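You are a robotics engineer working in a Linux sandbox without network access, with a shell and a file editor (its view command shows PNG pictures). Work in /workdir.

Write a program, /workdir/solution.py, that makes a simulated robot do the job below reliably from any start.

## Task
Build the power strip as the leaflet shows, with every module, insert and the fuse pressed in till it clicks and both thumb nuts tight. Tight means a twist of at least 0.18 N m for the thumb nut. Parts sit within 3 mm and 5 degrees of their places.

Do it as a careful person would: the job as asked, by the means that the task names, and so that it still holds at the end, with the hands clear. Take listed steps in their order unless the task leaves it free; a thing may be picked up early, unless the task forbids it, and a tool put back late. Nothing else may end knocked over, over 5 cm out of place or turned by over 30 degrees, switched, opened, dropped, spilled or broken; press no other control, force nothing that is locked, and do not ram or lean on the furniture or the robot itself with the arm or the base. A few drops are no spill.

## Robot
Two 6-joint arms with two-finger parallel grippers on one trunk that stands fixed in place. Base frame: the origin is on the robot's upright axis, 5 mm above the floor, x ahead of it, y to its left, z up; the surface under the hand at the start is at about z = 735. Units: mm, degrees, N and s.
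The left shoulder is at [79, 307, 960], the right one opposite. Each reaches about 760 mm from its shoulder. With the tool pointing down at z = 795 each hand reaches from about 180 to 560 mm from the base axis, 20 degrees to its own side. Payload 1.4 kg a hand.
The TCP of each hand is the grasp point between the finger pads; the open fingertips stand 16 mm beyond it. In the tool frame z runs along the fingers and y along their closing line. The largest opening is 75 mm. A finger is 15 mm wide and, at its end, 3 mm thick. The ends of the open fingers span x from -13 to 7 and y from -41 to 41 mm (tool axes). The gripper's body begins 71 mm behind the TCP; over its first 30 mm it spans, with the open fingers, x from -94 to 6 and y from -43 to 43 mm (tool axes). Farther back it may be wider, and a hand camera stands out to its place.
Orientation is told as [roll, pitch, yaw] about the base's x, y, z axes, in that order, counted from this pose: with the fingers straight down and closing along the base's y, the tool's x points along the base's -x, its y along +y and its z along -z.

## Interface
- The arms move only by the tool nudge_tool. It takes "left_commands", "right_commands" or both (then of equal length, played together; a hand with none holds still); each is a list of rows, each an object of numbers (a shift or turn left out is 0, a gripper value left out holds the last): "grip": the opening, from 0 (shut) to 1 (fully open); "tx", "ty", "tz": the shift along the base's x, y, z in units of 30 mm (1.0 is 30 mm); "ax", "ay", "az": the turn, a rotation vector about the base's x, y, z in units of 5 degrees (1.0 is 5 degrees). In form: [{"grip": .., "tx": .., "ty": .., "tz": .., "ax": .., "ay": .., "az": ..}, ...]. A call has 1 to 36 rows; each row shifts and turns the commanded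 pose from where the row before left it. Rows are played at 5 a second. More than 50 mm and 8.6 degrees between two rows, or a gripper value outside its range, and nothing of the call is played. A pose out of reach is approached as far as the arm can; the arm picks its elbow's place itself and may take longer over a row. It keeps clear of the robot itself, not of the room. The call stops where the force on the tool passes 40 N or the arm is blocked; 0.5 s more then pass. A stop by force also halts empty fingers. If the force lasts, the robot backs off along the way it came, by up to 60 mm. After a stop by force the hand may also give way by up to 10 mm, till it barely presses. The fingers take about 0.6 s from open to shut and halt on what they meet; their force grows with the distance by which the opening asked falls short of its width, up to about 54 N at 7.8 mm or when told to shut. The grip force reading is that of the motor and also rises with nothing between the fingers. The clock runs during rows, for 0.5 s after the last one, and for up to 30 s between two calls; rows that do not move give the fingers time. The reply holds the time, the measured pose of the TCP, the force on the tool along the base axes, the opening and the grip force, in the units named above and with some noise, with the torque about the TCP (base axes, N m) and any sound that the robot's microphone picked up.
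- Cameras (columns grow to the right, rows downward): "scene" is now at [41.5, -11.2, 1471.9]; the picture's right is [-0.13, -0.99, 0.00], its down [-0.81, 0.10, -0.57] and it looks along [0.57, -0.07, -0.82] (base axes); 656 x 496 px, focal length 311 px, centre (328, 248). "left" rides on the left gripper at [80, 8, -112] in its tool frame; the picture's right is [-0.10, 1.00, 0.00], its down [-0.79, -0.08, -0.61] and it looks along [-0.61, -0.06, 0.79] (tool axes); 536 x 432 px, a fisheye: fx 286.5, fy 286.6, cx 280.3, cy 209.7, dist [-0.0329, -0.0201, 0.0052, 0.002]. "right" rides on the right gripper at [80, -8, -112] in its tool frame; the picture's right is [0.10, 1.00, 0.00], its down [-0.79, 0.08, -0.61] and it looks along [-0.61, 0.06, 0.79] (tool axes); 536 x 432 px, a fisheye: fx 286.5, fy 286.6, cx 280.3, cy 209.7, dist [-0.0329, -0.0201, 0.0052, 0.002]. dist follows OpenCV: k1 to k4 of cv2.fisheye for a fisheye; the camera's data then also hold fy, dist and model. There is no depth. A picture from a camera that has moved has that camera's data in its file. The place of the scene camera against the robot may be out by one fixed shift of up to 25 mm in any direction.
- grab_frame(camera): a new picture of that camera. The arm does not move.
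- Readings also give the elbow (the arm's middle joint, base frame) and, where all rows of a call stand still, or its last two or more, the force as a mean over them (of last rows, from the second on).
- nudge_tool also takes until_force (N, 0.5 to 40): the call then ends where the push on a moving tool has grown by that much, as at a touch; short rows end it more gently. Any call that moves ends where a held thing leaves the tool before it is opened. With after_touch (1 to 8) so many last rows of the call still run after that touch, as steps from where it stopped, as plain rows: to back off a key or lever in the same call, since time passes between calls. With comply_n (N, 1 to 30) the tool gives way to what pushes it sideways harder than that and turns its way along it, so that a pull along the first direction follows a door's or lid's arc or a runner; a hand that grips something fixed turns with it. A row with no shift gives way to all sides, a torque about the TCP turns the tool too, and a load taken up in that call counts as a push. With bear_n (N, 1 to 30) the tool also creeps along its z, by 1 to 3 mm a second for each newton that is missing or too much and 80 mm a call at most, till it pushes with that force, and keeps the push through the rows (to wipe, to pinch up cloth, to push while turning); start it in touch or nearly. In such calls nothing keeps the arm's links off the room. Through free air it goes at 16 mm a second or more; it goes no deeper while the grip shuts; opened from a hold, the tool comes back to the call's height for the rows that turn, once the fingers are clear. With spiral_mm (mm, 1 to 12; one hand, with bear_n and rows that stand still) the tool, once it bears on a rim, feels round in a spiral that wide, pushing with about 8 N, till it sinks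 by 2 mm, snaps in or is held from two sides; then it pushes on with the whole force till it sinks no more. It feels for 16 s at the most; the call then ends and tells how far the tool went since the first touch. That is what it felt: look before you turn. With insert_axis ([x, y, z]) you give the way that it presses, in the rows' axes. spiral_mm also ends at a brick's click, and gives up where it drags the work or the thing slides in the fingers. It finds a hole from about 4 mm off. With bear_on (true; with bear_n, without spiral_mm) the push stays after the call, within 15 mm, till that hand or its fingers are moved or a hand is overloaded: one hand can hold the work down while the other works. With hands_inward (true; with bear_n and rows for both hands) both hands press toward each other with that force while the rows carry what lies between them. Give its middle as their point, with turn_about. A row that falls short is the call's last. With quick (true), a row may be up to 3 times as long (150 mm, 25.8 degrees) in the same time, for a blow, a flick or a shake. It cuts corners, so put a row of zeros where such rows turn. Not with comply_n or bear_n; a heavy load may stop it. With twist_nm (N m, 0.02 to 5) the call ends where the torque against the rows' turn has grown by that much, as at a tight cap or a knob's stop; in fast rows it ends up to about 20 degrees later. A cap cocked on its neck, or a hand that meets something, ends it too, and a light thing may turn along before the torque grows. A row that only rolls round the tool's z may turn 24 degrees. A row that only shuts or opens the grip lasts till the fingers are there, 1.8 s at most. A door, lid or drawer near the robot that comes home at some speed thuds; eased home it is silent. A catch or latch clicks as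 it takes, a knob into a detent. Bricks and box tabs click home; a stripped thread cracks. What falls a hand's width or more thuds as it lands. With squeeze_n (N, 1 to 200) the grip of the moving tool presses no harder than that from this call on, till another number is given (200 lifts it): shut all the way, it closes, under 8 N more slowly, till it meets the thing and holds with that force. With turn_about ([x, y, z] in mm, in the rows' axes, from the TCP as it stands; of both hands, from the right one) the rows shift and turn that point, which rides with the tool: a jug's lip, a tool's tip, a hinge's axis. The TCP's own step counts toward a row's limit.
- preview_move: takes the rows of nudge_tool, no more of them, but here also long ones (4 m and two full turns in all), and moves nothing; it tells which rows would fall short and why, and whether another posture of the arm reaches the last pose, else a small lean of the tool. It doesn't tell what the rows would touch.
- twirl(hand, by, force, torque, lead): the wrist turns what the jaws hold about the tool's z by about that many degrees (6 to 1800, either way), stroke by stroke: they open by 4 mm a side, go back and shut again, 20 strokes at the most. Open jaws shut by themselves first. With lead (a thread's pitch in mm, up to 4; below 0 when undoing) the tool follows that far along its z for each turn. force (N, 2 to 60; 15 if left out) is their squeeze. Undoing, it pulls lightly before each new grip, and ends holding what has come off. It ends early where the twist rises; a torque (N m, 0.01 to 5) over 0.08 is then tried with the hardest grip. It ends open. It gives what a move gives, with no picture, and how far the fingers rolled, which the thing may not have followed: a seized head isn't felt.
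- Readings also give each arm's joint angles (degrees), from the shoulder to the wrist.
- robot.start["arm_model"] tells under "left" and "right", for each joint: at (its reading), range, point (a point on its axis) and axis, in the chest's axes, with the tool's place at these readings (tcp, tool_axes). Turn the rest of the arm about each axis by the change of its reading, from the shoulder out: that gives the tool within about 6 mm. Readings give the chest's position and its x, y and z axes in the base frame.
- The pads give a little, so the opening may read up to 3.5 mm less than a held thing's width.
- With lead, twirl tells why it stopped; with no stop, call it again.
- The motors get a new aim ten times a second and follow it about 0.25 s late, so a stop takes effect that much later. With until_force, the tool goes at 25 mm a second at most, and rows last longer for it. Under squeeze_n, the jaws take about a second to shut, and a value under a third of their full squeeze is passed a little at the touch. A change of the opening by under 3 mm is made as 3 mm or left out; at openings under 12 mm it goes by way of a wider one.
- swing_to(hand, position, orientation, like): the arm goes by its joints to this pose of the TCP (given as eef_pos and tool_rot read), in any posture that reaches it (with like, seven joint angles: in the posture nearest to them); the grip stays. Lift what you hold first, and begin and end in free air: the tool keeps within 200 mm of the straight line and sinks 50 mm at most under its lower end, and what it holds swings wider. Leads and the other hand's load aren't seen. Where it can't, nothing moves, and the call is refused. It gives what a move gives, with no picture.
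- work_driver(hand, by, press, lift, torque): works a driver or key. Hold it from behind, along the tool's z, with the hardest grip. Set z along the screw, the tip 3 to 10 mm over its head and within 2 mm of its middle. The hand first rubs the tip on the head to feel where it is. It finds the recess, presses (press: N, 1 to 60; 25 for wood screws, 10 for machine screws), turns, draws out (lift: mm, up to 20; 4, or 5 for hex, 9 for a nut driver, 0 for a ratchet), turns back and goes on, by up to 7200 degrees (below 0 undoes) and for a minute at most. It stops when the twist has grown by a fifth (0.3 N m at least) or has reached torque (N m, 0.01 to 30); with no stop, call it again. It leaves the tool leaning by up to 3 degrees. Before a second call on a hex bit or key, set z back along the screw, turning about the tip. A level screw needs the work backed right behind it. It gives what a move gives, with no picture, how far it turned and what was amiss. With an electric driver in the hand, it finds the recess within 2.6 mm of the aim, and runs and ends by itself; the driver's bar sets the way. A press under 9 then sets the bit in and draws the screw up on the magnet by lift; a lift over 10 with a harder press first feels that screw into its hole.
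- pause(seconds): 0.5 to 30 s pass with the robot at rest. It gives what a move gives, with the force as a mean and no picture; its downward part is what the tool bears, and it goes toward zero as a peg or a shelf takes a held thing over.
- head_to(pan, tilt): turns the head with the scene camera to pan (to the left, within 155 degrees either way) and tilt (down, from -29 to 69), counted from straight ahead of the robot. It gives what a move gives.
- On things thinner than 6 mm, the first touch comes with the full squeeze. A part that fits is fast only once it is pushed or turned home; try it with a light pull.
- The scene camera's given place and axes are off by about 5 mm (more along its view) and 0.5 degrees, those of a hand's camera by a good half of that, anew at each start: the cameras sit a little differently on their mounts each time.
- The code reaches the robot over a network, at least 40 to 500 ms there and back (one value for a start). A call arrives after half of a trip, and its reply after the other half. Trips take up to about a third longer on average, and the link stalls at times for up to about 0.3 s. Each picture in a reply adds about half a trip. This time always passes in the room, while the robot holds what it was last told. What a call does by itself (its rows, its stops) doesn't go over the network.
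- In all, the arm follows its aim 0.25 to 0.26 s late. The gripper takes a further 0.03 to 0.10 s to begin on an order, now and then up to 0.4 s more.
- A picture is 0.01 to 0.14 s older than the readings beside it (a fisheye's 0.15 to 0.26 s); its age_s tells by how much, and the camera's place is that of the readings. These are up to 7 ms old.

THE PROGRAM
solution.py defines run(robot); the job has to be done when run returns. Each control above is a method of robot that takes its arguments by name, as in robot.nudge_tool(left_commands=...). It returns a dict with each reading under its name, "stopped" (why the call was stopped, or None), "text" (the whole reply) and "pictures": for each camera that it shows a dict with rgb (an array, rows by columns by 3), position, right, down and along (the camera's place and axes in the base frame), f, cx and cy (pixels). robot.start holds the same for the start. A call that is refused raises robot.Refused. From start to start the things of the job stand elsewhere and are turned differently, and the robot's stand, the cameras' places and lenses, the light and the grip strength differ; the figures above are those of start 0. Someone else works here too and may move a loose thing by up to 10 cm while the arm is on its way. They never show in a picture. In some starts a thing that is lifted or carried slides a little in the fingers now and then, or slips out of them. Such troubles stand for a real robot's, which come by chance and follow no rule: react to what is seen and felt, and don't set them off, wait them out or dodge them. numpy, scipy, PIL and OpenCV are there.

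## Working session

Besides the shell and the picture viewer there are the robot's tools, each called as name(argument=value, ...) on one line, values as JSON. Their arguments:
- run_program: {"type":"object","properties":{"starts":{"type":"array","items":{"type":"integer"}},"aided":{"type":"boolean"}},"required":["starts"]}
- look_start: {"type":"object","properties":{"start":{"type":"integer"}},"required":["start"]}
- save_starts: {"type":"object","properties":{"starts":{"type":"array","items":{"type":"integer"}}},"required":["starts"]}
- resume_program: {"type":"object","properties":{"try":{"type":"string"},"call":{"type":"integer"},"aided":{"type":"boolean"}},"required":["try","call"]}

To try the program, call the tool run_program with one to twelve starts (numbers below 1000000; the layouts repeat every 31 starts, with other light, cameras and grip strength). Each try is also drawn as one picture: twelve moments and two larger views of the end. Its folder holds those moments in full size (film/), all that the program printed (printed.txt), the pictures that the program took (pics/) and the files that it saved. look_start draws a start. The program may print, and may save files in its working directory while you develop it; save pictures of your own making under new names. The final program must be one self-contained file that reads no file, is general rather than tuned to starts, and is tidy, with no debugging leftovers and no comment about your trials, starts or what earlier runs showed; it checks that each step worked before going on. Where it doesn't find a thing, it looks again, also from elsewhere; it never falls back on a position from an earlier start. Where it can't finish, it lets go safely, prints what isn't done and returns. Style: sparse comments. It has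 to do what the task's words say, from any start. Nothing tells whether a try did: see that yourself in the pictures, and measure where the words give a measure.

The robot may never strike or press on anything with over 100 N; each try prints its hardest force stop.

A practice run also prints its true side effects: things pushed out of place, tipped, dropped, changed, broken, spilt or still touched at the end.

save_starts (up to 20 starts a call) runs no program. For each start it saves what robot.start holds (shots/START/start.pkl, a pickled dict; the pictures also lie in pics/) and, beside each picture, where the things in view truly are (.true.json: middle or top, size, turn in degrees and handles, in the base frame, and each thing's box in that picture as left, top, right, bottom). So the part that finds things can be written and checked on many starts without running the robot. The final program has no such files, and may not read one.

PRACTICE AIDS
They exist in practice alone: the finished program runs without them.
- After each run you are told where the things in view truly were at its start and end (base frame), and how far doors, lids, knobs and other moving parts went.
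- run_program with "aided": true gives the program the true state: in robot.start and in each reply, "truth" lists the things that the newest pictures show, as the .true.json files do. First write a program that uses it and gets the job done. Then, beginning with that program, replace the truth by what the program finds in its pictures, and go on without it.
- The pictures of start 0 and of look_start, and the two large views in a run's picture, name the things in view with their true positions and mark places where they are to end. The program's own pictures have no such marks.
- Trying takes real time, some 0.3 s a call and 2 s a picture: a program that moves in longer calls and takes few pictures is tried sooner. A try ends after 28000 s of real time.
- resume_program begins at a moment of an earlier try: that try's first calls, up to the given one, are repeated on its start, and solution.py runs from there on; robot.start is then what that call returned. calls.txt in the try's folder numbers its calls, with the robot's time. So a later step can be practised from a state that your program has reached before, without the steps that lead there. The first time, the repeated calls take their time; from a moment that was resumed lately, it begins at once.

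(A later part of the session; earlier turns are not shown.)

```bash
cd /workdir && cat src/g_find.py src/j_scout.py
```

```text
# ---------------------------------------------------------------- finding things

# Ranges of hue, saturation and brightness, with the table as white of brightness 1.
ANY_HUE = (-999, 999)
DARK, PALE = (ANY_HUE, (-1, 0.4), (-1, 0.56)), (ANY_HUE, (-1, 0.2), (0.55, 9))
LOOKS = {
    "channel": DARK, "fuse module": DARK, "nut": DARK, "charger": (ANY_HUE, (-1, 0.3), (0.36, 0.76)),
    "white module": PALE, "cover": PALE, "red module": ((-35, 20), (0.45, 2), (0.25, 9)),
    "data module": ((10, 75), (0.12, 0.55), (0.5, 9)), "end block": ((85, 180), (0.22, 2), (0.15, 9)),
    "blue insert": ((190, 250), (0.38, 2), (0.3, 9)), "yellow insert": ((30, 70), (0.55, 2), (0.45, 9)),
    "fuse": ((0, 40), (0.5, 2), (0.5, 9)),
}
FAINT = {"white module": 0.1, "data module": 0.1, "charger": -0.35}    # these can look much like the table around them
CELL = 2.5
GRID = np.stack(np.meshgrid(np.arange(120, 900, CELL), np.arange(-750, 750, CELL), 0, indexing="ij"), -1)[:, :, 0]


def blur(image, sigma):
    return cv2.GaussianBlur(np.asarray(image, np.float32), (0, 0), sigma)


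def opened(mask, width):
    """The part of a mask on the grid that is at least so wide."""
    disc = cv2.getStructuringElement(cv2.MORPH_ELLIPSE, (int(width / CELL) | 1,) * 2)
    return cv2.morphologyEx(mask.astype(np.uint8), cv2.MORPH_OPEN, disc) > 0


class Search:
    """Looks in one view for things that are not yet known."""

    def __init__(self, belief, view):
        self.belief, self.view = belief, view
        belief.orient(view)
        self.pixels = np.stack(np.meshgrid(*(np.arange(n) for n in view.rgb.shape[1::-1])), -1)
        spots, grey = view.on_plane(self.pixels, belief.table), view.tones[..., 0]
        usable = view.shows(self.pixels, 2) & ~self.covered(view.screens, 9)
        near = usable & (norm(spots[..., :2] - [430, 0], axis=-1) < (700 if view.arm else 260))
        near = near if near.any() else usable.copy()
        near &= grey > 0.6 * np.percentile(grey[near], 95)
        low, high = np.percentile(grey[near], (40, 75))
        tint = blur(view.rgb, 0.7) / np.median(view.rgb[near & (grey >= low) & (grey <= high)], axis=0)
        rough = blur(np.hypot(*np.gradient(np.log(grey + 10))), 0.8)
        calm = rough < 1.2 * np.percentile(rough[near], 30) + 0.017
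        plain = (usable & calm & (np.ptp(tint, axis=-1) < 0.12) & (np.abs(tint[..., 1] - 0.95) < 0.33))[..., None]
        spread = 30 if view.arm else 12
        tint *= (blur(plain, spread)[..., None] + 0.01) / (blur(tint * plain, spread) + 0.01)
        self.hsv = cv2.cvtColor(tint.astype(np.float32), cv2.COLOR_RGB2HSV)
        self.usable, self.plain = usable, plain[..., 0]

    def covered(self, bodies, swell=3):
        """The pixels that show these bodies."""
        coarse = self.pixels[::2, ::2] + 0.5
        owner = cast(bodies, self.view.eye, self.view.rays(coarse).reshape(-1, 3))[3].reshape(coarse.shape[:2])
        mask = cv2.resize((owner >= 0).astype(np.uint8), self.pixels.shape[1::-1], interpolation=cv2.INTER_NEAREST)
        return cv2.dilate(mask, np.ones((swell, swell), np.uint8)) > 0

    def flat(self, image, height):
        """An image laid onto the grid, so high above the table."""
        uv = self.view.project(GRID + (self.belief.table + height) * UP)
        return sample(np.asarray(image, np.float32), uv) * self.view.shows(uv, 1)

    def likeness(self, kind):
        """For each pixel, from 0 to 1, how well it suits a kind of part."""
        low, high = np.array(LOOKS[kind], np.float32).T
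        hsv = self.hsv.copy()
        hsv[..., 0] = (hsv[..., 0] + 60) % 360 - 60
        within = np.clip(np.minimum(hsv - low, high - hsv) / [10, 0.08, 0.06] + 0.5, 0, 1).prod(-1)
        return within * (1 - self.plain * (LOOKS[kind] is PALE))

    def leads(self, kind, most=5):
        """Likely places (x, y, yaw, score) for a kind of part, the best first."""
        self.belief.orient(self.view)
        length, width, height = extent(kind) * self.belief.scale
        long = length > 100
        level, free = min(height, width) / 2 - 12 * (kind == "channel"), self.usable & ~self.covered(self.belief.bodies(), 5)
        image, seen, plain = (self.flat(mask * free, level) for mask in (self.likeness(kind), 1, self.plain))
        if kind in FAINT:
            image = 0.5 * image + 0.5 * seen * ~opened((plain > 0.5) | (seen < 0.5), 24)
        if long:
            u, v = np.mgrid[-90:91, -90:91] * CELL
            yaws, responses = np.arange(0, 180, 3), []
            for c, s in zip(np.cos(np.radians(yaws)), np.sin(np.radians(yaws))):
                outside = np.maximum(np.abs(c * u + s * v) - length / 2, np.abs(c * v - s * u) - width / 2 - 3)
                core, ring = (outside < 0) & (outside > -20), (outside > 4) & (outside < 16)
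                responses.append(cv2.filter2D(image, -1, core / core.sum() - ring / ring.sum()))
            response, yaw = np.max(responses, 0), yaws[np.argmax(responses, 0)]
        else:
            sigma = 0.5 * (length * width * height) ** (1 / 3) / CELL
            (xx, xy), (_, yy) = (np.gradient(slope) for slope in np.gradient(blur(image, sigma) * -sigma ** 2))
            response, yaw = (xx + yy) / 2 - np.hypot((xx - yy) / 2, xy), 0 * xx
            response *= np.clip(5 * (blur(plain, 22) + 0.02) / (blur(seen, 22) + 0.03) - 0.5, 0, 1)
        middle = self.belief.pose(self.belief.parts[0])[:2, 3] if self.belief.parts else (430, 0)
        away = norm(GRID[..., :2] - middle, axis=-1)
        response /= 1 + ((away / 400) ** 2 if long else (away / 680) ** 6)
        response *= np.hypot(GRID[..., 0] - 60, np.abs(GRID[..., 1]) - 300) < 790
        peaks = (response == ndimage.maximum_filter(response, int(width / CELL) + 4)) & (response > 0.05)
        found = np.c_[GRID[peaks][:, :2], yaw[peaks], response[peaks]]
        return found[np.argsort(-found[:, 3])[:most]]

    def best_fit(self, body, others, poses, span=0):
        """Tries a body at all these poses, each slid by up to span; gives the fit that explains most edges."""
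        prior = stiffness([8, 8, 0.5, 0.3, 0.3, 15] if self.view.arm else [15, 15, 4, 0.2, 0.2, 5])
        if span:
            swept = sorted((sweep(self.view, body.at(pose), span, others) for pose in poses), key=lambda found: -found[1])
            poses = [pose for pose, _ in swept[:4]]
        return max((refine(self.view, body.at(pose), prior, others) for pose in poses), key=lambda fit: fit.merit)

    def match(self, kind, poses, span=0):
        """The best fit of a part at one of these poses or their lookalikes, with its colouring."""
        belief = self.belief
        body, others = Body(SHAPES[kind], None, belief.scale), belief.bodies()
        poses = lookalikes(kind, belief.scale, self.best_fit(body, others, poses, span).pose)
        fit = self.best_fit(body, others, [resting(kind, belief.scale, pose, belief.table) for pose in poses])
        fit.colour = self.colouring(kind, fit.pose, others) if fit.share > 0.5 else 0
        return fit

    def identify(self, kind, lead, rest):
        """The best fit of a part that lies near a lead in this way."""
        length, width, _ = extent(kind)
        if length > 100:
            ways = [shift(x, 0, 0) @ turn(2, yaw) for x in (-44, 0, 44) for yaw in (-2, 0, 2)]
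        else:
            lopsided = kind == "data module" or kind in ROUND and abs(rest[2, 2]) < 0.9
            ways = turn(2, range(0, 360 if lopsided else 1 if kind in ROUND else 180, 12))
        span = 5 + width / 3 + 12 * (kind in FAINT)
        return self.match(kind, shift(*lead[:2], self.belief.table) @ turn(2, lead[2]) @ ways @ rest, span)

    def rummage(self, kind, place):
        """The best fit of a part that has fallen near a place and may lie askew on other things."""
        belief, view, dark = self.belief, self.view, LOOKS[kind] is DARK
        body, others = Body(SHAPES[kind], None, belief.scale), belief.bodies()
        fellows = [other for other in others if other.solids is body.solids]
        eye, ray, span = np.r_[place[:2], belief.table + 70], -UP, 45 if kind == "nut" else 33
        if not dark and kind not in FAINT:
            blobs = blur(self.flat(self.likeness(kind) * self.usable * ~self.covered(fellows), 30), 3)
            blobs /= 1 + (norm(GRID[..., :2] - place[:2], axis=-1) / 110) ** 4
            eye, span = view.eye, extent(kind).max() / 2
            ray = unit(GRID.reshape(-1, 3)[blobs.argmax()] + (belief.table + 30) * UP - eye)
        level = np.clip(eye[2] + ray[2] * cast(others, eye, ray[None])[0][0], belief.table + 12, belief.table + 50)
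        poses = shift(*(eye + ray * (level + 10 - eye[2]) / ray[2])[:2], level) @ tumbles(kind, belief.scale)
        swept = sorted((sweep(view, body.at(pose), span) for pose in poses), key=lambda found: -found[1])
        swept = [pose for pose, _ in swept if not belief.occupied(middle_of(kind, belief.scale, pose))][:30] or poses[:1]
        prior = stiffness(2 * LEANING)
        fit, start = max(((refine(view, body.at(pose), prior, others), pose) for pose in swept), key=lambda pair: pair[0].merit)
        for hop in np.random.default_rng(0).normal(0, 0.6 * LEANING, (20, 6)):
            fit = max(fit, refine(view, body.at(moved(fit.pose, hop)), prior, others, anchor=start), key=lambda fit: fit.merit)
        fit.colour = 1 if dark or kind in FAINT else self.colouring(kind, fit.pose, fellows)
        return fit

    def convinces(self, kind, fit, least):
        """Whether a fit has this share of its edges and the right colour, and no other module's face fits there better."""
        corners = apply(fit.pose, Body(SHAPES[kind], None, self.belief.scale).corners())
        gloss = {"cover": 0.12, "fuse module": max(fit.colour - 0.76, 0)}.get(kind, 0)    # mirroring hides some edges
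        if fit.share < least - gloss or fit.colour < FAINT.get(kind, 0.3):
            return False
        for other in set(MODULES) - {kind} if kind in MODULES and fit.pose[2, 2] > 0.9 else ():
            rival = self.match(other, [fit.pose])
            if rival.share - fit.share > 0.1 * (fit.colour - rival.colour) + 0.3 * (1 - rival.count / fit.count):
                return False
        return self.view.shows(self.view.project(corners)).mean() > 0.85

    def colouring(self, kind, pose, others):
        """How much more a part's colour shows inside its outline than just around it."""
        body = Body(SHAPES[kind][:1 if kind == "fuse" else None], pose, self.belief.scale)
        free, like = self.usable & ~self.covered(others), self.likeness(kind)
        inside = self.covered([body], 1)
        away = ndimage.distance_transform_edt(~inside)
        inner, outer = like[inside & free], like[(away > 2) & (away < 7) & free]
        return inner.sum() / (len(inner) + 1) - outer.sum() / (len(outer) + 1)

    def leaflet(self, channel):
        """The pose of the leaflet, which stands somewhere behind the channel."""
        yaw = wrap(bearing(channel[:3, 0]) + 90, 180) - 90
        poses = [shift(channel[:3, 3]) @ turn(2, yaw) @ shift(x, y, 0) @ turn(2, skew) @ turn(0, LEAFLET_LEAN)
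                 for x in (-120, 0, 120) for y in (100, 220) for skew in range(-20, 21, 4)]
        return self.best_fit(Body(SHAPES["leaflet"], None), self.belief.bodies(), poses, 65)

    def ground(self):
        """The cells of the grid that this view shows as bare table, as something unknown, and at all."""
        away = GRID + self.belief.table * UP - self.view.eye
        shown = (self.flat(self.usable, 0) > 0.9) & (norm(away[..., :2], axis=-1) < -1.5 * away[..., 2])
        free = shown & (self.flat(self.covered(self.belief.bodies(), 11), 0) < 0.1)
        bare = opened((self.flat(self.plain, 0) > 0.5) | ~free, 12)
        return free & bare, free & ~bare, shown


# ---------------------------------------------------------------- surveying the table

KIT = {"cover": 1, "fuse module": 1, "white module": 2, "red module": 1, "charger": 1, "data module": 1,
       "end block": 2, "fuse": 1, "blue insert": 1, "yellow insert": 1, "nut": 2}


class Scout(Rig):
    """Finds the channel, the parts and what else lies about, and finds them again when they have moved."""

    def survey(self):
        belief = self.belief
        search = self.find_channel()
        leaflet = search.leaflet(belief.pose(self.channel)).pose
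        belief.put(Part("leaflet"), None, raised(leaflet, belief.table - leaflet[2, 3]), 3 * LYING)
        belief.measure(search.view, belief.parts[-1], 0.5)
        for arm in self.arms:
            self.calibrate(arm)
        searches = [self.overview()]
        belief.measure(searches[0].view, self.channel, 0.6)
        for kind, count in KIT.items():
            with contextlib.suppress(Trouble):
                while len(self.known(kind)) < count:
                    self.seek(kind, searches)
        belief.orient(searches[0].view)
        bare, strange, shown = np.any([search.ground() for search in searches], axis=0)
        unfit = ~bare & (strange | ~shown)
        feet = [apply(body.pose, body.bounds() * np.array([1, 0, 0]))[:, :2] for body in belief.bodies()]
        sides = ConvexHull(np.concatenate(feet)).equations
        among = (GRID[..., :2] @ sides[:, :2].T + sides[:, 2]).max(-1) < 15    # only between the parts is there table for sure
        self.ground[:] = np.where(among & ~opened(unfit, 7), Relief.BARE, Relief.VOID)
        self.ground[opened(unfit & ~opened(unfit, 110), 12)] = Relief.CLUTTER

    def known(self, kind):
        return [part for part in self.belief.parts if part.kind == kind]

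    def clutter(self, place, radius):
        """The cells so near a place that are taken to hold something that isn't part of the kit."""
        return (self.ground == Relief.CLUTTER) & (norm(GRID[..., :2] - place[:2], axis=-1) < radius)

    def overview(self, pan=0):
        for arm in self.arms:
            self.park(arm)
        self.robot.head_to(pan=pan, tilt=55)
        return Search(self.belief, self.picture())

    def find_channel(self):
        belief = self.belief
        for pan in (0, 20, -20):
            search = self.overview(pan)
            for lead in search.leads("channel"):
                fit = search.identify("channel", lead, np.eye(4))
                belief.put(self.channel, None, resting("channel", 1, fit.pose, belief.table), 5 * LYING)
                if fit.colour > 0.3 and belief.measure(search.view, self.channel, 0.65).good:
                    return search
                belief.forget(self.channel)
        raise Trouble("the channel isn't in sight")

    def check_channel(self):
        """Follows the channel if it has been moved."""
        belief, search = self.belief, self.overview()
        if not belief.measure(search.view, self.channel, 0.6).good:
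            body, others = belief.assembly(self.channel)
            poses = [shift(x, y, 0) @ body.pose @ turn(2, yaw)
                     for x in (-80, 0, 80) for y in (-80, 0, 80) for yaw in range(-30, 31, 3)]
            fit = search.best_fit(body, others, poses, 45)
            if fit.share > 0.55:
                belief.put(self.channel, None, resting("channel", 1, fit.pose, belief.table), LYING)

    def calibrate(self, arm):
        """Learns an arm's flaws by looking at the whole channel, then at its nearer half, from several sides."""
        tried, found = [], 0
        for attempt in range(16):
            channel = self.belief.pose(self.channel)
            along = np.linspace(-190 if found < 3 else 0, 190, 7) * np.sign(channel[1, 0]) * arm.side
            with contextlib.suppress(Trouble):
                view = self.peer(apply(channel, np.outer(along, [1, 0, 0])), 330 - 15 * found, tried, [arm], OPEN - 8 * found)
                self.belief.measure(view, Part("fingers", np.eye(4), arm), 0.7)
                if self.belief.anchor(view, self.channel, 0.72).good:
                    found += 1
                    if found < 3:
                        self.belief.review(view, self.channel)
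                elif (attempt - found) % 3 == 1:
                    self.check_channel()
            if found == 7:
                return
        if found < 4:
            raise Trouble(f"the {arm.name} hand doesn't see the channel")

    def peer(self, points, distance, tried, arms=None, gap=OPEN, directions=(-UP,)):
        """Takes a picture of some points with the hand that has the best view."""
        ways = [(*self.viewpoint(arm, points, distance, tried, directions), arm) for arm in arms or self.arms]
        tool, cost, arm = min(ways, key=lambda way: way[1] + 0.5 * (way[2] in self.parked))
        if cost == np.inf:
            raise Trouble(f"no hand can look at {np.round(np.mean(points, axis=0))}")
        tried.append(tool)
        self.travel(arm, tool, gap=gap, rest=4)
        return self.picture(arm)

    def guesses(self, kind, searches):
        """Where a part may be: at the leads from the head's camera, on the long parts if it fell, or else anywhere."""
        for pan in (0, 25, -25):
            scene = searches[0] if searches and not searches[0].view.arm and not pan else self.overview(pan)
            leads = scene.leads(kind, 4 if pan else 6)
            seen = [any(search.view.arm and norm(search.view.eye[:2] - lead[:2]) < 100 for search in searches) for lead in leads]
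            yield from leads[np.argsort(seen, kind="stable")][:2 if pan else 4]
            for part in (self.channel, *self.known("cover")) if kind in self.fallen and not pan else ():
                yield from (np.r_[apply(self.belief.pose(part), [x, 0, 0])[:2], 90] for x in range(-150, 151, 75))
        middle = self.belief.pose(self.channel)[1, 3] / 2
        yield from ((x, middle + y, 90) for y in range(-550, 551, 220) for x in (240, 450, 660))

    def lookouts(self, kind, searches):
        """Where to look for a part: twice where it was last had or glimpsed, once at each guess."""
        def trace():
            if kind in self.traces:
                yield from [np.r_[self.traces[kind][:2], 90]] * 2
                del self.traces[kind]

        yield from trace()
        for guess in self.guesses(kind, searches):
            yield guess
            yield from trace()

    def seek(self, kind, searches):
        """Looks about till it has found one more part of a kind."""
        count, tried = len(self.known(kind)), []
        for x, y, yaw, *_ in self.lookouts(kind, searches):
            spine = np.outer(np.linspace(-0.5, 0.5, 7), [extent(kind)[0], 0, 0])
            points = apply(shift(x, y, self.belief.table + 15) @ turn(2, yaw), spine)
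            with contextlib.suppress(Trouble):
                view = self.peer(points, 310 if kind == "cover" else 250, tried)
                self.belief.anchor(view, self.channel)
                searches.append(self.notice(view, kind, np.array([x, y, yaw, 0])))
            if len(self.known(kind)) > count:
                return
            del tried[:-1]
        self.fallen.add(kind)
        raise Trouble(f"the {kind} isn't to be found")

    def notice(self, view, wanted, hunch):
        """Takes note of the missing parts that a view shows.

        The wanted kind is also tried at a hunch, and on all its faces; but any box would pass for a lying module."""
        belief, search = self.belief, Search(self.belief, view)
        for kind, count in KIT.items():
            for lead in [*search.leads(kind, 3), *[hunch] * (kind == wanted)] if len(self.known(kind)) < count else ():
                if len(self.known(kind)) == count or norm(np.r_[lead[:2], belief.table] - view.eye) > 400:
                    continue
                ways = rests(kind, belief.scale)
                fit = search.identify(kind, lead, ways.pop(int(extent(kind).argmax() == 2)))
                may_lie = kind not in MODULES or kind in self.fallen and self.clutter(lead, 12).sum() < 30
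                if kind == wanted and fit.share < 0.85 and may_lie:
                    rivals = [search.identify(kind, lead, rest) for rest in ways]
                    fit = max([fit] + [rival for rival in rivals if rival.share > fit.share + 0.08], key=lambda fit: fit.merit)
                if search.convinces(kind, fit, 0.77 if kind == wanted else 0.82):
                    part = Part(kind, unsure=fit.pose[2, 2] < 0.9 or kind in self.fallen)
                    belief.put(part, None, resting(kind, belief.scale, fit.pose, belief.table), LYING)
                    belief.measure(view, part, 0.6)
                    self.traces.pop(kind, None)
                elif kind == wanted and fit.count > 20 and search.convinces(kind, fit, 0.62):
                    self.traces[kind] = fit.pose[:3, 3]
        if wanted in self.fallen and len(self.known(wanted)) < KIT[wanted]:
            fit = search.rummage(wanted, hunch)
            if fit.count > 1.4 * extent(wanted).min() and search.convinces(wanted, fit, 0.78):
                belief.put(Part(wanted, unsure=True), None, fit.pose, LEANING)
                belief.measure(view, belief.parts[-1], 0.6)
            elif 0.5 < fit.colour < 1:
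                self.traces[wanted] = fit.pose[:3, 3]
        return search

    def lose(self, part):
        pose = self.belief.pose(part)
        if part.carrier or pose[2, 2] < 0.9 or pose[2, 3] > self.belief.table + 4:
            self.fallen.add(part.kind)
        self.traces[part.kind] = pose[:3, 3]
        self.belief.forget(part)

    def confirm(self, view, part):
        """Makes sure that a loose part lies as it is thought to, or else forgets it."""
        belief = self.belief
        belief.anchor(view, self.channel)
        good = belief.verify(view, part).good
        part.unsure &= part.kind != "cover" and belief.review(view, part) < 4
        if not good and not belief.verify(view, part).good:
            self.lose(part)
            raise Trouble(f"the {part.kind} isn't where it should be")

    def inspect(self, part):
        """Looks at a part from its ends till it is clear which way round it lies."""
        tried, pose = [], self.belief.pose(part)
        axis = pose[:3, 2 if abs(pose[2, 2]) < 0.9 else 0]
        directions = unit([axis - 1.1 * UP, -axis - 1.1 * UP])
        try:
            while part.unsure and len(tried) < 3:
                self.confirm(self.peer([middle_of(part.kind, self.belief.scale, pose)], 200, tried, directions=directions), part)
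                directions = unit([-np.sign(tried[-1][:3, :3] @ SIGHT @ axis) * axis - 1.1 * UP])
        finally:
            part.unsure = False
```

```bash
cd /workdir && cat src/k_job.py
```

```text
# ---------------------------------------------------------------- handling

ROUGH, FINE = np.array([1.2, 1.2, 1.3, 2, 2, 2]), np.array([0.5, 0.5, 1.5, 1, 1, 0.8])
GRIPPED = np.array([0.7, 0.3, 0.7, 0.6, 1.2, 0.6])  # how far a part may be off between the fingers


class Handling(Scout):
    """Takes parts up, puts them down and regrasps them."""

    def planner(self, *without):
        return Planner(self.belief, self.arms, self.relief(*without))

    def look(self, arm, *parts):
        """Takes a picture and learns from the channel and these parts; gives the fit of each."""
        view = self.picture(arm)
        return [self.belief.anchor(view, self.channel)] + [self.belief.verify(view, part) for part in parts]

    def face_channel(self, arm, *parts):
        if not self.look(arm, *parts)[0].good:
            raise Trouble("the channel isn't where it should be")

    def rise(self, arm, height=HOVER, **options):
        self.glide(arm, raised(self.tool(arm), height), rest=4, **options)

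    def approach(self, part, arm, hold, gap):
        """Hovers over a tool pose that is given in a loose part's frame; gives that pose after a fresh look."""
        planned = self.belief.pose(part) @ hold
        self.banned.append((arm, planned))
        self.travel(arm, raised(planned, HOVER), gap=gap, rest=4)
        self.confirm(self.picture(arm), part)
        tool = self.belief.pose(part) @ hold
        if np.abs(offset(planned, tool)).max() > 12:
            self.banned.pop()
            raise Trouble(f"the {part.kind} lies otherwise than planned")
        return tool

    def take(self, part, move):
        arm, belief = move.arm, self.belief
        tool = self.approach(part, arm, move.grasp, move.width + SPARE)
        back = unit(UP - tool[2, 1] * tool[:3, 1])
        self.glide(arm, shift(20 * back) @ tool)
        self.settle(arm, tool, ROUGH, shift(0, 0, 12), 3, back)
        arm.play(gap=0, rest=4)
        if abs(arm.gap + 0.65 - move.width) > 2 + move.skew / 2:
            raise Trouble(f"the fingers missed the {part.kind}")
        tool, ideal = self.tool(arm), inv(move.grasp)
        error = offset(np.eye(4), inv(tool) @ belief.pose(part) @ move.grasp) * [1, 0, 1, 0, 1, 0]
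        belief.put(part, arm, tool @ moved(np.eye(4), error) @ ideal, GRIPPED * (1 + move.skew / 3))
        if not self.lift(part, HOVER + 15):
            raise Trouble(f"the {part.kind} is stuck in the channel")

    def lift(self, part, height):
        """Raises a held part and gives whether it has come free. If the channel comes up with it, it is left there."""
        arm, tool = part.carrier, self.tool(part.carrier)
        if (np.abs(inv(self.belief.pose(self.channel)) @ self.belief.pose(part))[:2, 3] < [190, 10]).all():
            self.rise(arm, 25)
            if arm.force[2] < -5.5 or arm.force[2] < -3 and not self.look(arm)[0].good:
                self.glide(arm, tool)
                self.let_go(part, 7, self.channel)
                return False
        self.glide(arm, raised(tool, height), rest=4)
        return True

    def carry(self, part, pose, tolerances, back=UP):
        arm, tool = part.carrier, pose @ inv(part.local)
        self.glide(arm, shift(20 * back) @ tool)
        self.settle(arm, tool, tolerances, part.local, 2, back)

    def let_go(self, part, spare, onto=None):
        arm = part.carrier
        arm.relax()
        self.belief.put(part, onto, self.belief.pose(part), [1, 1, 1.5, 1.5, 1.5, 2])
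        arm.play(gap=arm.gap + spare, rest=3)
        self.rise(arm)

    def put_down(self, part, pose):
        arm = part.carrier
        self.travel(arm, raised(pose, HOVER) @ inv(part.local), rest=4)
        self.look(arm, part)
        self.carry(part, raised(pose, 5), ROUGH * [3, 3, 2, 1, 1, 1])
        if self.belief.pose(part)[2, 3] > pose[2, 3] + 11:
            self.ground[norm(GRID[..., :2] - pose[:2, 3], axis=-1) < 25] = Relief.CLUTTER
            raise Trouble(f"something is in the way of the {part.kind}")
        self.glide(arm, raised(pose, -2) @ inv(part.local), 2)
        self.let_go(part, SPARE)
        self.belief.put(part, None, shift(*self.belief.pose(part)[:2, 3] - pose[:2, 3], 0) @ pose, LYING)
        self.confirm(self.picture(arm), part)

    def fetch(self, kind, goals, force):
        """Gets a part of this kind into a hand, held so that it can go to a goal; gives the part and that goal."""
        for _ in range(8):
            while len(self.known(kind)) < KIT[kind]:
                self.seek(kind, [])
            loose = [part for part in self.known(kind) if not part.carrier]
            loose = [part for part in loose if norm((self.belief.pose(part) - goals[0][0])[:2, 3]) < 70] or loose
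            for part in loose:
                self.inspect(part)
            plans = [(self.planner(part).first_move(part, goals, force, self.banned), part) for part in loose]
            move, part = min(plans, key=lambda plan: plan[0].cost)
            doubtful = self.clutter(self.belief.pose(part)[:3, 3], extent(kind).max() / 2 + 28)
            if move.cost < np.inf:
                self.take(part, move)
                if move.final:
                    return part, move.target
                self.put_down(part, move.target)
            elif doubtful.any():    # that may well be the part itself or its shadow
                self.ground[doubtful] = Relief.VOID
            else:
                self.draw_near(part)
        raise Trouble(f"the {kind} can't be turned the right way")

    def easiest(self, planner, tools, width, force, extra):
        """The cost, arm and tool pose of the best of some tool poses."""
        costs = np.array([planner.effort(arm, tools, width, force) for arm in self.arms]) + extra
        for arm, tool in self.banned:
            costs[self.arms.index(arm)] += 2 * alike(tools, tool)
        return costs.min(), self.arms[costs.min(1).argmin()], tools[costs.min(0).argmin()]

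    def fingertips(self, planner, point, force):
        """The best way to set shut fingertips on a point."""
        leans = [turn(1, tilt) @ DOWN @ turn(2, roll) for tilt in range(0, 76, 8) for roll in (0, 90, 180, 270)]
        tools = (shift(point) @ YAWS[:, None] @ leans).reshape(-1, 4, 4)
        lowest = np.clip(-40 * tools[:, 2, :2], [-6, -2.5], [7, 2.5])
        tools = tools @ shift(-np.c_[lowest, np.full(len(tools), 16)])
        return self.easiest(planner, tools, -SPARE, force, 4 * (1 + tools[:, 2, 2]))

    def draw_channel(self):
        """Pulls the channel nearer by a stud if its bays lie at the edge of reach; gives whether it has."""
        belief, channel = self.belief, self.channel
        riders = [part for part in belief.parts if part.carrier is channel]
        stud, pull = self.planner(channel, *riders).best_pull(belief.pose(channel))
        holds = (shift(stud, 0, 34) @ YAWS[:, None] @ turn(1, range(-64, 65, 8)) @ DOWN @ shift(0, 0, -9)).reshape(-1, 4, 4)
        cost, arm, tool = self.easiest(self.planner(), belief.pose(channel) @ holds, 16, 0, 0)
        if not pull or cost == np.inf:
            return False
        hold = inv(belief.pose(channel)) @ tool
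        self.banned.append((arm, tool))
        self.travel(arm, raised(tool, HOVER), gap=32, rest=4)
        self.face_channel(arm)
        start = belief.pose(channel)
        self.glide(arm, raised(start @ hold, 20))
        self.settle(arm, start @ hold, 2 * ROUGH, shift(0, 0, 12), 2)
        arm.play(gap=0, rest=4)
        if not 3 < arm.gap < 8:
            raise Trouble("the fingers missed the stud")
        tool, way = self.tool(arm), unit((swung(start, stud, pull) - start)[:3, 3])
        for lead in range(10, pull + 50, 10):
            self.bear(arm, [shift(lead * way) @ tool], 12 * UP, way)
            come = (self.tool(arm) - tool)[:3, 3] @ way
            if come > pull - 5:
                break
        belief.put(channel, None, swung(start, stud, come), 2 * LYING)
        arm.relax()
        arm.play(gap=32, rest=3)
        self.rise(arm)
        self.face_channel(arm)
        return True

    def draw_near(self, part):
        """Slides a part that can't be grasped into easier reach, with shut fingertips over its far edge or on its top."""
        belief, relief = self.belief, self.relief(part)
        middle, steps = middle_of(part.kind, belief.scale, belief.pose(part)), np.arange(0, 81, 10)[:, None]

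        def worth(way):
            cells, end = relief.cell(middle + steps[2:] * way * 1.3), middle + steps[-1] * way
            height = relief.maps[cells][-1, 0] - belief.table
            astray = Relief.VOID <= height < 0 or height > 60   # near the table's edge or behind a board
            return min(relief.room[cells].min(), 40) - np.hypot(end[0] - 400, abs(end[1]) - 220) / 2 - 50 * astray

        way = max(YAWS[:, :3, 0], key=worth)
        corners = apply(belief.pose(part), belief.body(part).corners()) - middle
        top, rear, planner = middle + corners[:, 2].max() * UP, (corners @ way).min() * way, self.planner(part)
        hooking = self.fingertips(planner, top + rear - 8 * way - 7 * UP, 0)
        dragging = self.fingertips(planner, top + 0.6 * rear * (part.kind not in MODULES) + 4 * UP, 0)    # small parts roll
        (cost, arm, tool), force = (hooking, 0) if hooking[0] < dragging[0] + 5 else (dragging, 4)
        if cost == np.inf:
            raise Trouble(f"no hand can reach the {part.kind}")
        tool = self.approach(part, arm, inv(belief.pose(part)) @ tool, PEEP)
        self.glide(arm, raised(tool, 16), gap=0)
        self.settle(arm, tool, 2 * ROUGH, shift(0, 0, 16), 2)
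        self.lose(part)
        self.traces[part.kind] += 60 * way
        for tools in ([tool], shift(steps * way) @ tool):
            self.bear(arm, tools, 16 * UP, -force * UP)
        arm.relax()
        self.rise(arm)

    def recover(self):
        """Gets the hands empty and clear after a trouble."""
        for arm in set(self.arms) - self.parked:
            part = self.load(arm)
            if part and arm.gap < 4:
                self.lose(part)
            arm.relax()
            arm.play(gap=0 if self.load(arm) or arm.gap < 4 else arm.gap + 6, rest=3, squeeze_n=200)
            if self.load(arm):
                self.lift(part, HOVER)
            else:
                self.rise(arm)
        if self.channel in self.belief.parts:
            self.check_channel()
        for part in filter(None, map(self.load, self.arms)):
            planner, arm = self.planner(part), part.carrier
            stages, costs = planner.stages(part.kind, rests(part.kind, self.belief.scale))
            costs = np.minimum(costs, 20) + np.minimum(planner.effort(arm, stages @ inv(part.local), arm.gap), 60)
            costs += (3 if part.kind == "fuse" else 12) * (1 - stages[:, 2, 2]) ** 2
            self.put_down(part, stages[costs.argmin()])


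# ---------------------------------------------------------------- the job

SEATED = np.array([0.5, 0.4, 1.2, 0.4, 0.4, 0.4])   # how far a part may be off in its seat
WIGGLE = np.array([(0, 0, 0), (1, 0, 1), (-1, 0, -1), (0, 1, 0), (0, -1, 0), (0, 0, 0)])     # along x and y, about z
NUT_TWIST = 0.3     # N m, well over what counts as tight, as the reading is rough


@dataclass(eq=False)
class Seat:
    """A part's place on the channel. The other heights count from there."""
    kind: str
    x: float
    z: float
    rim: float          # where the part first meets a rim
    inside: float       # where it has surely entered
    drops: tuple        # where the fingers may leave it
    push: float         # the force with which it is put in
    slant: float = 0.0  # it comes in at this slant along the channel, to keep off its neighbour
    part: Part = None
    done: bool = False
    twists: tuple = ()  # what the twist read while a nut ran freely
    turns: float = 0.0
    snug: bool = False


def leaflet_steps():
    return ([Seat(kind, (bay - 2.5) * BAY, FLOOR, WALL_TOP - FLOOR, 7.3, (0,), 10, 0.27 * (bay > 0))
             for bay, kind in enumerate(MODULES)]
            + [Seat("end block", side * STUD_X, FLOOR, STUD_TOP - FLOOR, 7, (0, 24), 3) for side in (-1, 1)]
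            + [Seat("fuse", -2.5 * BAY, FLOOR + 16, 20, 12, (9,), 7)]
            + [Seat(kind, 2.5 * BAY + side * POCKET_X, FLOOR + 20, 16, 8, (6,), 5)
               for kind, side in (("blue insert", -1), ("yellow insert", 1))]
            + [Seat("cover", 0, 20.5, 22.6, 8, (0,), 5)]
            + [Seat("nut", side * STUD_X, 41.2, 14.4, 9.5, (6,), 4) for side in (-1, 1)])


class Assembly(Handling):
    """Carries out the leaflet's steps."""

    def __init__(self, robot):
        super().__init__(robot)
        self.seats = leaflet_steps()

    def build(self):
        self.survey()
        for seat in self.seats:
            self.persist(self.install, seat)
        self.persist(self.tighten, self.seats[-2])   # drawing down the second nut can ease the first

    def withdraw(self):
        """Ends with both hands empty and out of the way."""
        for attempt in range(3):
            with contextlib.suppress(Trouble):
                if attempt or not all(seat.done for seat in self.seats):
                    self.recover()
                for arm in self.arms:
                    self.park(arm)
                return

    def persist(self, step, seat, attempts=12):
        self.banned, seat.done = [], False
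        self.listen()
        for arm in self.arms:
            arm.berth = BERTH
        for left in reversed(range(attempts)):
            try:
                if left < attempts - 1:
                    self.recover()
                step(seat)
                seat.done = True
                return
            except Trouble as trouble:
                print(f"{seat.kind}: {trouble}")
                if not left:
                    raise

    def install(self, seat):
        if not self.occupant(seat):
            if seat.kind in set(MODULES) - self.fallen and self.draw_channel():    # a fallen one may lie on the channel
                self.draw_channel()
            self.insert(seat)
        seat.part = self.occupant(seat)
        if not seat.turns:
            self.admit(seat)
        if seat.kind == "nut":
            self.tighten(seat)
        elif (seat.kind in MODULES or self.hosts(seat)) and not self.clicked():
            self.poke(seat)

    def occupant(self, seat):
        """The part that has been left on the channel for a seat, if any."""
        taken = [other.part for other in self.seats if other is not seat]
        return next((part for part in self.known(seat.kind) if part.carrier is self.channel and part not in taken), None)

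    def hosts(self, seat):
        """The seats of the module that a fuse or an insert goes into: one or none."""
        return [other for other in self.seats[:6] if other.z < seat.z and abs(other.x - seat.x) < BAY / 3]

    def home(self, seat, like=None):
        """The pose of a part that is home in its seat, turned the way that is most like another pose."""
        base, place = self.channel, np.array([seat.x, 0, seat.z])
        for host in self.hosts(seat):
            base, place = host.part, place - [host.x, 0, host.z]
        poses = self.belief.pose(base) @ shift(place * self.belief.scale) @ twins(seat.kind)
        return poses[0 if like is None else (poses[:, :3, 0] @ like[:3, 0]).argmax()]

    def height(self, part, goal):
        return self.belief.pose(part)[2, 3] - goal[2, 3]

    def sideways(self, seat):
        return self.belief.pose(self.channel)[:3, 0] * seat.slant

    def over(self, seat, goal, height):
        """The pose of a part that is so high on its way in."""
        return shift(self.sideways(seat) * max(height - seat.rim, 0)) @ raised(goal, height)

    def lower(self, seat, part, goal, depth):
        """Goes down, from the rim on in short steps, till the held part is stopped or is less than so high."""
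        heights = np.arange(seat.rim * self.belief.scale + 17, depth - 11, -4)
        aims = self.run_up(part.carrier, [self.over(seat, goal, height) @ inv(part.local) for height in heights])
        for leg, height in zip(np.split(aims, range(10, len(aims), 2)), heights[6::2]):
            part.carrier.play(leg)
            if not depth < self.height(part, goal) < height + 4:
                break

    def press(self, part, goal, force, wiggle=WIGGLE[:1]):
        tools = raised(goal, self.height(part, goal)) @ turn(2, 3 * wiggle[:, 2]) @ inv(part.local)
        self.bear(part.carrier, tools, part.local[:3, 3], force * (0.45 * wiggle[:, :2] @ goal[:3, :2].T - UP))

    def press_home(self, part, goal, forces):
        """Presses harder and harder till there is a click; gives whether there was one."""
        with contextlib.suppress(Trouble):
            for force in forces:
                if self.clicked() or norm(part.carrier.force) > forces[-1]:
                    break
                self.press(part, goal, force)
            part.carrier.relax()
        return self.clicked()

    def aim_at(self, seat, arm, *parts):
        """Looks at a seat from where the hand is, and at these parts."""
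        self.face_channel(arm, *(host.part for host in self.hosts(seat)), *parts)

    def insert(self, seat):
        """Fetches a part and leaves it in its seat; a module is pressed home while it is held."""
        scale, module = self.belief.scale, seat in self.seats[:6]
        goals = [(raised(self.home(seat), drop * scale), 8 * rank) for rank, drop in enumerate(seat.drops)]
        part, target = self.fetch(seat.kind, goals, MOST_FORCE if module else seat.push)
        arm, rim, drop = part.carrier, seat.rim * scale, target[2, 3] - self.home(seat)[2, 3]
        self.travel(arm, self.over(seat, self.home(seat, target), rim + 50) @ inv(part.local), rest=4)
        self.aim_at(seat, arm, part)
        self.listen()
        for effort in range(4):
            self.carry(part, self.over(seat, self.home(seat, target), rim + 22), FINE, UP + self.sideways(seat))
            self.aim_at(seat, arm, part)
            goal = self.home(seat, target)
            if self.enter(seat, part, goal, max(seat.inside * scale * (1 + effort / 15), drop * 1.125), effort):
                if module:
                    self.press_home(part, goal, np.arange(13, MOST_FORCE + 1, 3))
                elif self.height(part, goal) > drop + 4:
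                    self.press(part, goal, 3)
                if not module or self.clicked() or self.height(part, goal) < 2.5 + 2 * effort:
                    return self.let_go(part, 7, self.channel)
                if not self.lift(part, rim + 15):
                    return
        raise Trouble(f"the {seat.kind} doesn't find its way in")

    def enter(self, seat, part, goal, inside, effort):
        """Pecks round the goal, with more effort wider and harder, till the held part sinks to the height that counts as inside.

        The spots spread most along the line of sight, as that is where the camera errs."""
        arm, belief = part.carrier, self.belief
        sight = turn(2, bearing((goal - self.tool(arm) @ belief.mounts[arm])[:3, 3]))[:3, :3] * [1.6, 0.75, 0]
        wiggle = WIGGLE if seat.kind in ("end block", "cover", "nut") else WIGGLE[:1]
        for peck in range(6 + 3 * effort):
            spot = shift(sight @ turn(2, 137.5 * peck + 90 * effort)[:3, 0] * (0.4 + 0.1 * effort) * np.sqrt(peck)) @ goal
            self.lower(seat, part, spot, inside)
            height, before = self.height(part, goal), np.inf
            self.correct(arm, shift(offset(belief.pose(part), self.over(seat, spot, height))[:3]) @ self.tool(arm))
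            while inside < height < before - 2.5 and not self.clicked():
                self.press(part, spot, seat.push * (1 + effort / 5), wiggle)
                height, before = self.height(part, goal), height
            if height <= inside and norm((belief.pose(part) - goal)[:2, 3]) < 6 or self.clicked():
                return True
            arm.relax()
            self.glide(arm, self.over(seat, goal, max(height, seat.rim) + 10) @ inv(part.local))
        return False

    def gauge(self, seat, view):
        """How high a part stands over its seat, as far as a view shows it there."""
        belief, part = self.belief, seat.part
        belief.anchor(view, self.channel)
        goal, others = self.home(seat, belief.pose(part)), belief.bodies(part)
        heights = np.arange(0, seat.inside + 11, 2.5)
        fits = [refine(view, belief.body(part).at(raised(goal, height)), stiffness(SEATED), others, (3, 2)) for height in heights]
        belief.put(part, self.channel, raised(goal, heights[np.argmax([fit.merit for fit in fits])]), SEATED)
        return self.height(part, goal) if belief.measure(view, part, 0.55).good else np.inf

    def admit(self, seat):
        """Makes sure that a part has clicked or is seen far enough in its seat; if not, it counts as loose again."""
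        belief, part, proud = self.belief, seat.part, 3 if seat.kind in ("end block", "cover") else seat.rim - 3.5
        height, tried = 0 if self.clicked() else np.inf, []
        for arm in set(self.arms) - self.parked if height else ():
            height, tried = self.gauge(seat, self.picture(arm)), [self.tool(arm)]
        while height > proud and len(tried) < 3:
            top = apply(self.home(seat), [extent(seat.kind) * [0.4, 0, 1]])
            height = self.gauge(seat, self.peer(top, 200, tried, directions=YAWS[:, :3, :3] @ unit([1, 0, -1.3])))
        if height > proud:
            self.unseat(seat)
            raise Trouble(f"the {seat.kind} doesn't sit in its place")
        belief.put(part, self.channel, raised(self.home(seat, belief.pose(part)), height * (height > 3)), SEATED)

    def unseat(self, seat):
        self.belief.put(seat.part, None, self.belief.pose(seat.part), [2, 2, 3, 3, 3, 3])
        seat.part = None

    def poke(self, seat):
        """Presses a part home with shut fingertips. A module that doesn't click even so has to come out again."""
        top = apply(self.home(seat), extent(seat.kind)[2] * self.belief.scale * UP)
        cost, arm, tool = self.fingertips(self.planner(seat.part), top, MOST_FORCE)
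        if cost == np.inf:
            raise Trouble(f"no hand can press the {seat.kind}")
        self.banned.append((arm, tool))
        tips = Part(seat.kind, inv(tool) @ self.home(seat), arm)
        self.travel(arm, raised(tool, HOVER), gap=PEEP, rest=4)
        self.aim_at(seat, arm)
        arm.play(gap=0, rest=2)
        self.lower(seat, tips, self.home(seat), -5)
        if not self.press_home(tips, self.home(seat), np.arange(7, MOST_FORCE + 4, 3)):
            if seat.kind in MODULES:
                self.unseat(seat)
            raise Trouble(f"the {seat.kind} doesn't click")
        self.admit(seat)
        self.rise(arm)

    def stroke(self, seat):
        """The arm and the tool poses, from a nut's seat, of the best clockwise stroke that a hand can give it."""
        planner, width = self.planner(seat.part), extent("nut")[0] * self.belief.scale
        best = 0, None, ()
        for arm, tilt in itertools.product(self.arms, range(-56, 37, 8)):
            arc = shift(11 * UP) @ turn(2, np.arange(540, 0, -7.5)) @ turn(1, tilt) @ DOWN @ shift(0, 0, BITE - 16)
            worth = 1 / (3 + planner.effort(arm, self.home(seat) @ arc, width - 6))
            runs, count = ndimage.label(worth > 0.55 * worth.max())
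            for run in range(1, count + 1):
                span = np.flatnonzero(runs == run)
                ends = span[(np.abs(arc[span, 0, 1]) < 0.85) | (seat.x < 0)]    # where open fingers are clear of the inserts
                span = np.arange(ends[0], ends[-1] + 1) if len(ends) > 4 else span[:5]
                best = max(best, (worth[span].sum(), arm, arc[span]), key=lambda way: way[0])
        if len(best[2]) < 4:
            raise Trouble("no hand can turn the nut")
        return best[1:]

    def tighten(self, seat):
        """Runs a nut down with a grip so light that it slips at the end, then twists it tight with a hard one."""
        belief, (arm, arc) = self.belief, self.stroke(seat)
        opening, turns = extent("nut")[0] * belief.scale + 11, (len(arc) - 1) * 7.5 / 360
        self.travel(arm, raised(self.home(seat) @ arc[0], HOVER), gap=opening, rest=4)
        self.aim_at(seat, arm)
        self.glide(arm, raised(self.home(seat) @ arc[0], 20))
        for count in range(int(12 / turns)):
            tools = self.home(seat) @ arc
            self.settle(arm, tools[0], ROUGH * 1.5, shift(0, 0, 12), 2)
            if norm(((self.tool(arm) - tools[0]) @ shift(0, 0, 12))[:3, 3]) > 7:
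                raise Trouble("the fingers don't get round the nut")
            path, back = (np.array([belief.joints(arm, raised(tool, height)) for tool in tools]) for height in (0, 16))
            tight = self.wring(seat, arm, path) if seat.snug or seat.turns > 9 else self.spin(seat, arm, path)
            seat.turns += turns
            arm.relax()
            arm.play(gap=opening, rest=1, squeeze_n=200)
            belief.put(seat.part, self.channel, raised(self.home(seat), max(0, 6 - seat.turns)), SEATED)
            if tight:
                return self.rise(arm)
            back = back[norm(path - arm.q, axis=1).argmin()::-1]
            arm.follow(np.r_[[arm.q], back[:1], back], rest=1)
            if count % 3 == 2:
                self.aim_at(seat, arm)
        seat.turns, seat.twists, seat.snug = 0, (), False
        raise Trouble("the nut doesn't get tight")

    def spin(self, seat, arm, path):
        """Gives a nut a whole stroke with a light grip, and notes if it resists or slips. It isn't tight after that."""
        arm.play(gap=0, rest=1, squeeze_n=22)
        seat.snug = bool(seat.twists)
        with contextlib.suppress(Trouble):
            arm.follow(path + strain(arm.side, path, 12 * UP, -3 * UP) * (seat.turns < 1.2))
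            seat.snug = len(seat.twists) > 2 and arm.twist > np.median(seat.twists) + 0.1
            seat.twists += (arm.twist,) * (len(seat.twists) < 7)
        return False

    def wring(self, seat, arm, path):
        """Turns a nut on in small steps with a hard grip; gives whether it has got tight."""
        arm.play(gap=0, rest=3)
        twists, lead = [np.median(seat.twists or 0.08)], drag(arm.side, path[0]) * np.sign(path[1] - path[0])
        for aim in np.linspace(path[:-1], path[1:], 3, axis=1)[:, 1:].reshape(-1, 6):
            arm.play([aim + lead], rest=1)
            twists.append(arm.twist)
            seat.snug = np.mean(twists[-2:]) > twists[0] + NUT_TWIST
            if seat.snug:
                break
        return seat.snug


def run(robot):
    job = Assembly(robot)
    try:
        job.build()
    except Exception as trouble:    # whatever it is, the hands still have to let go
        print(f"Giving up: {trouble}")
    job.withdraw()
    undone = [seat.kind for seat in job.seats if not seat.done]
    print("Not done: " + ", ".join(undone) if undone else "The power strip is built.")
```

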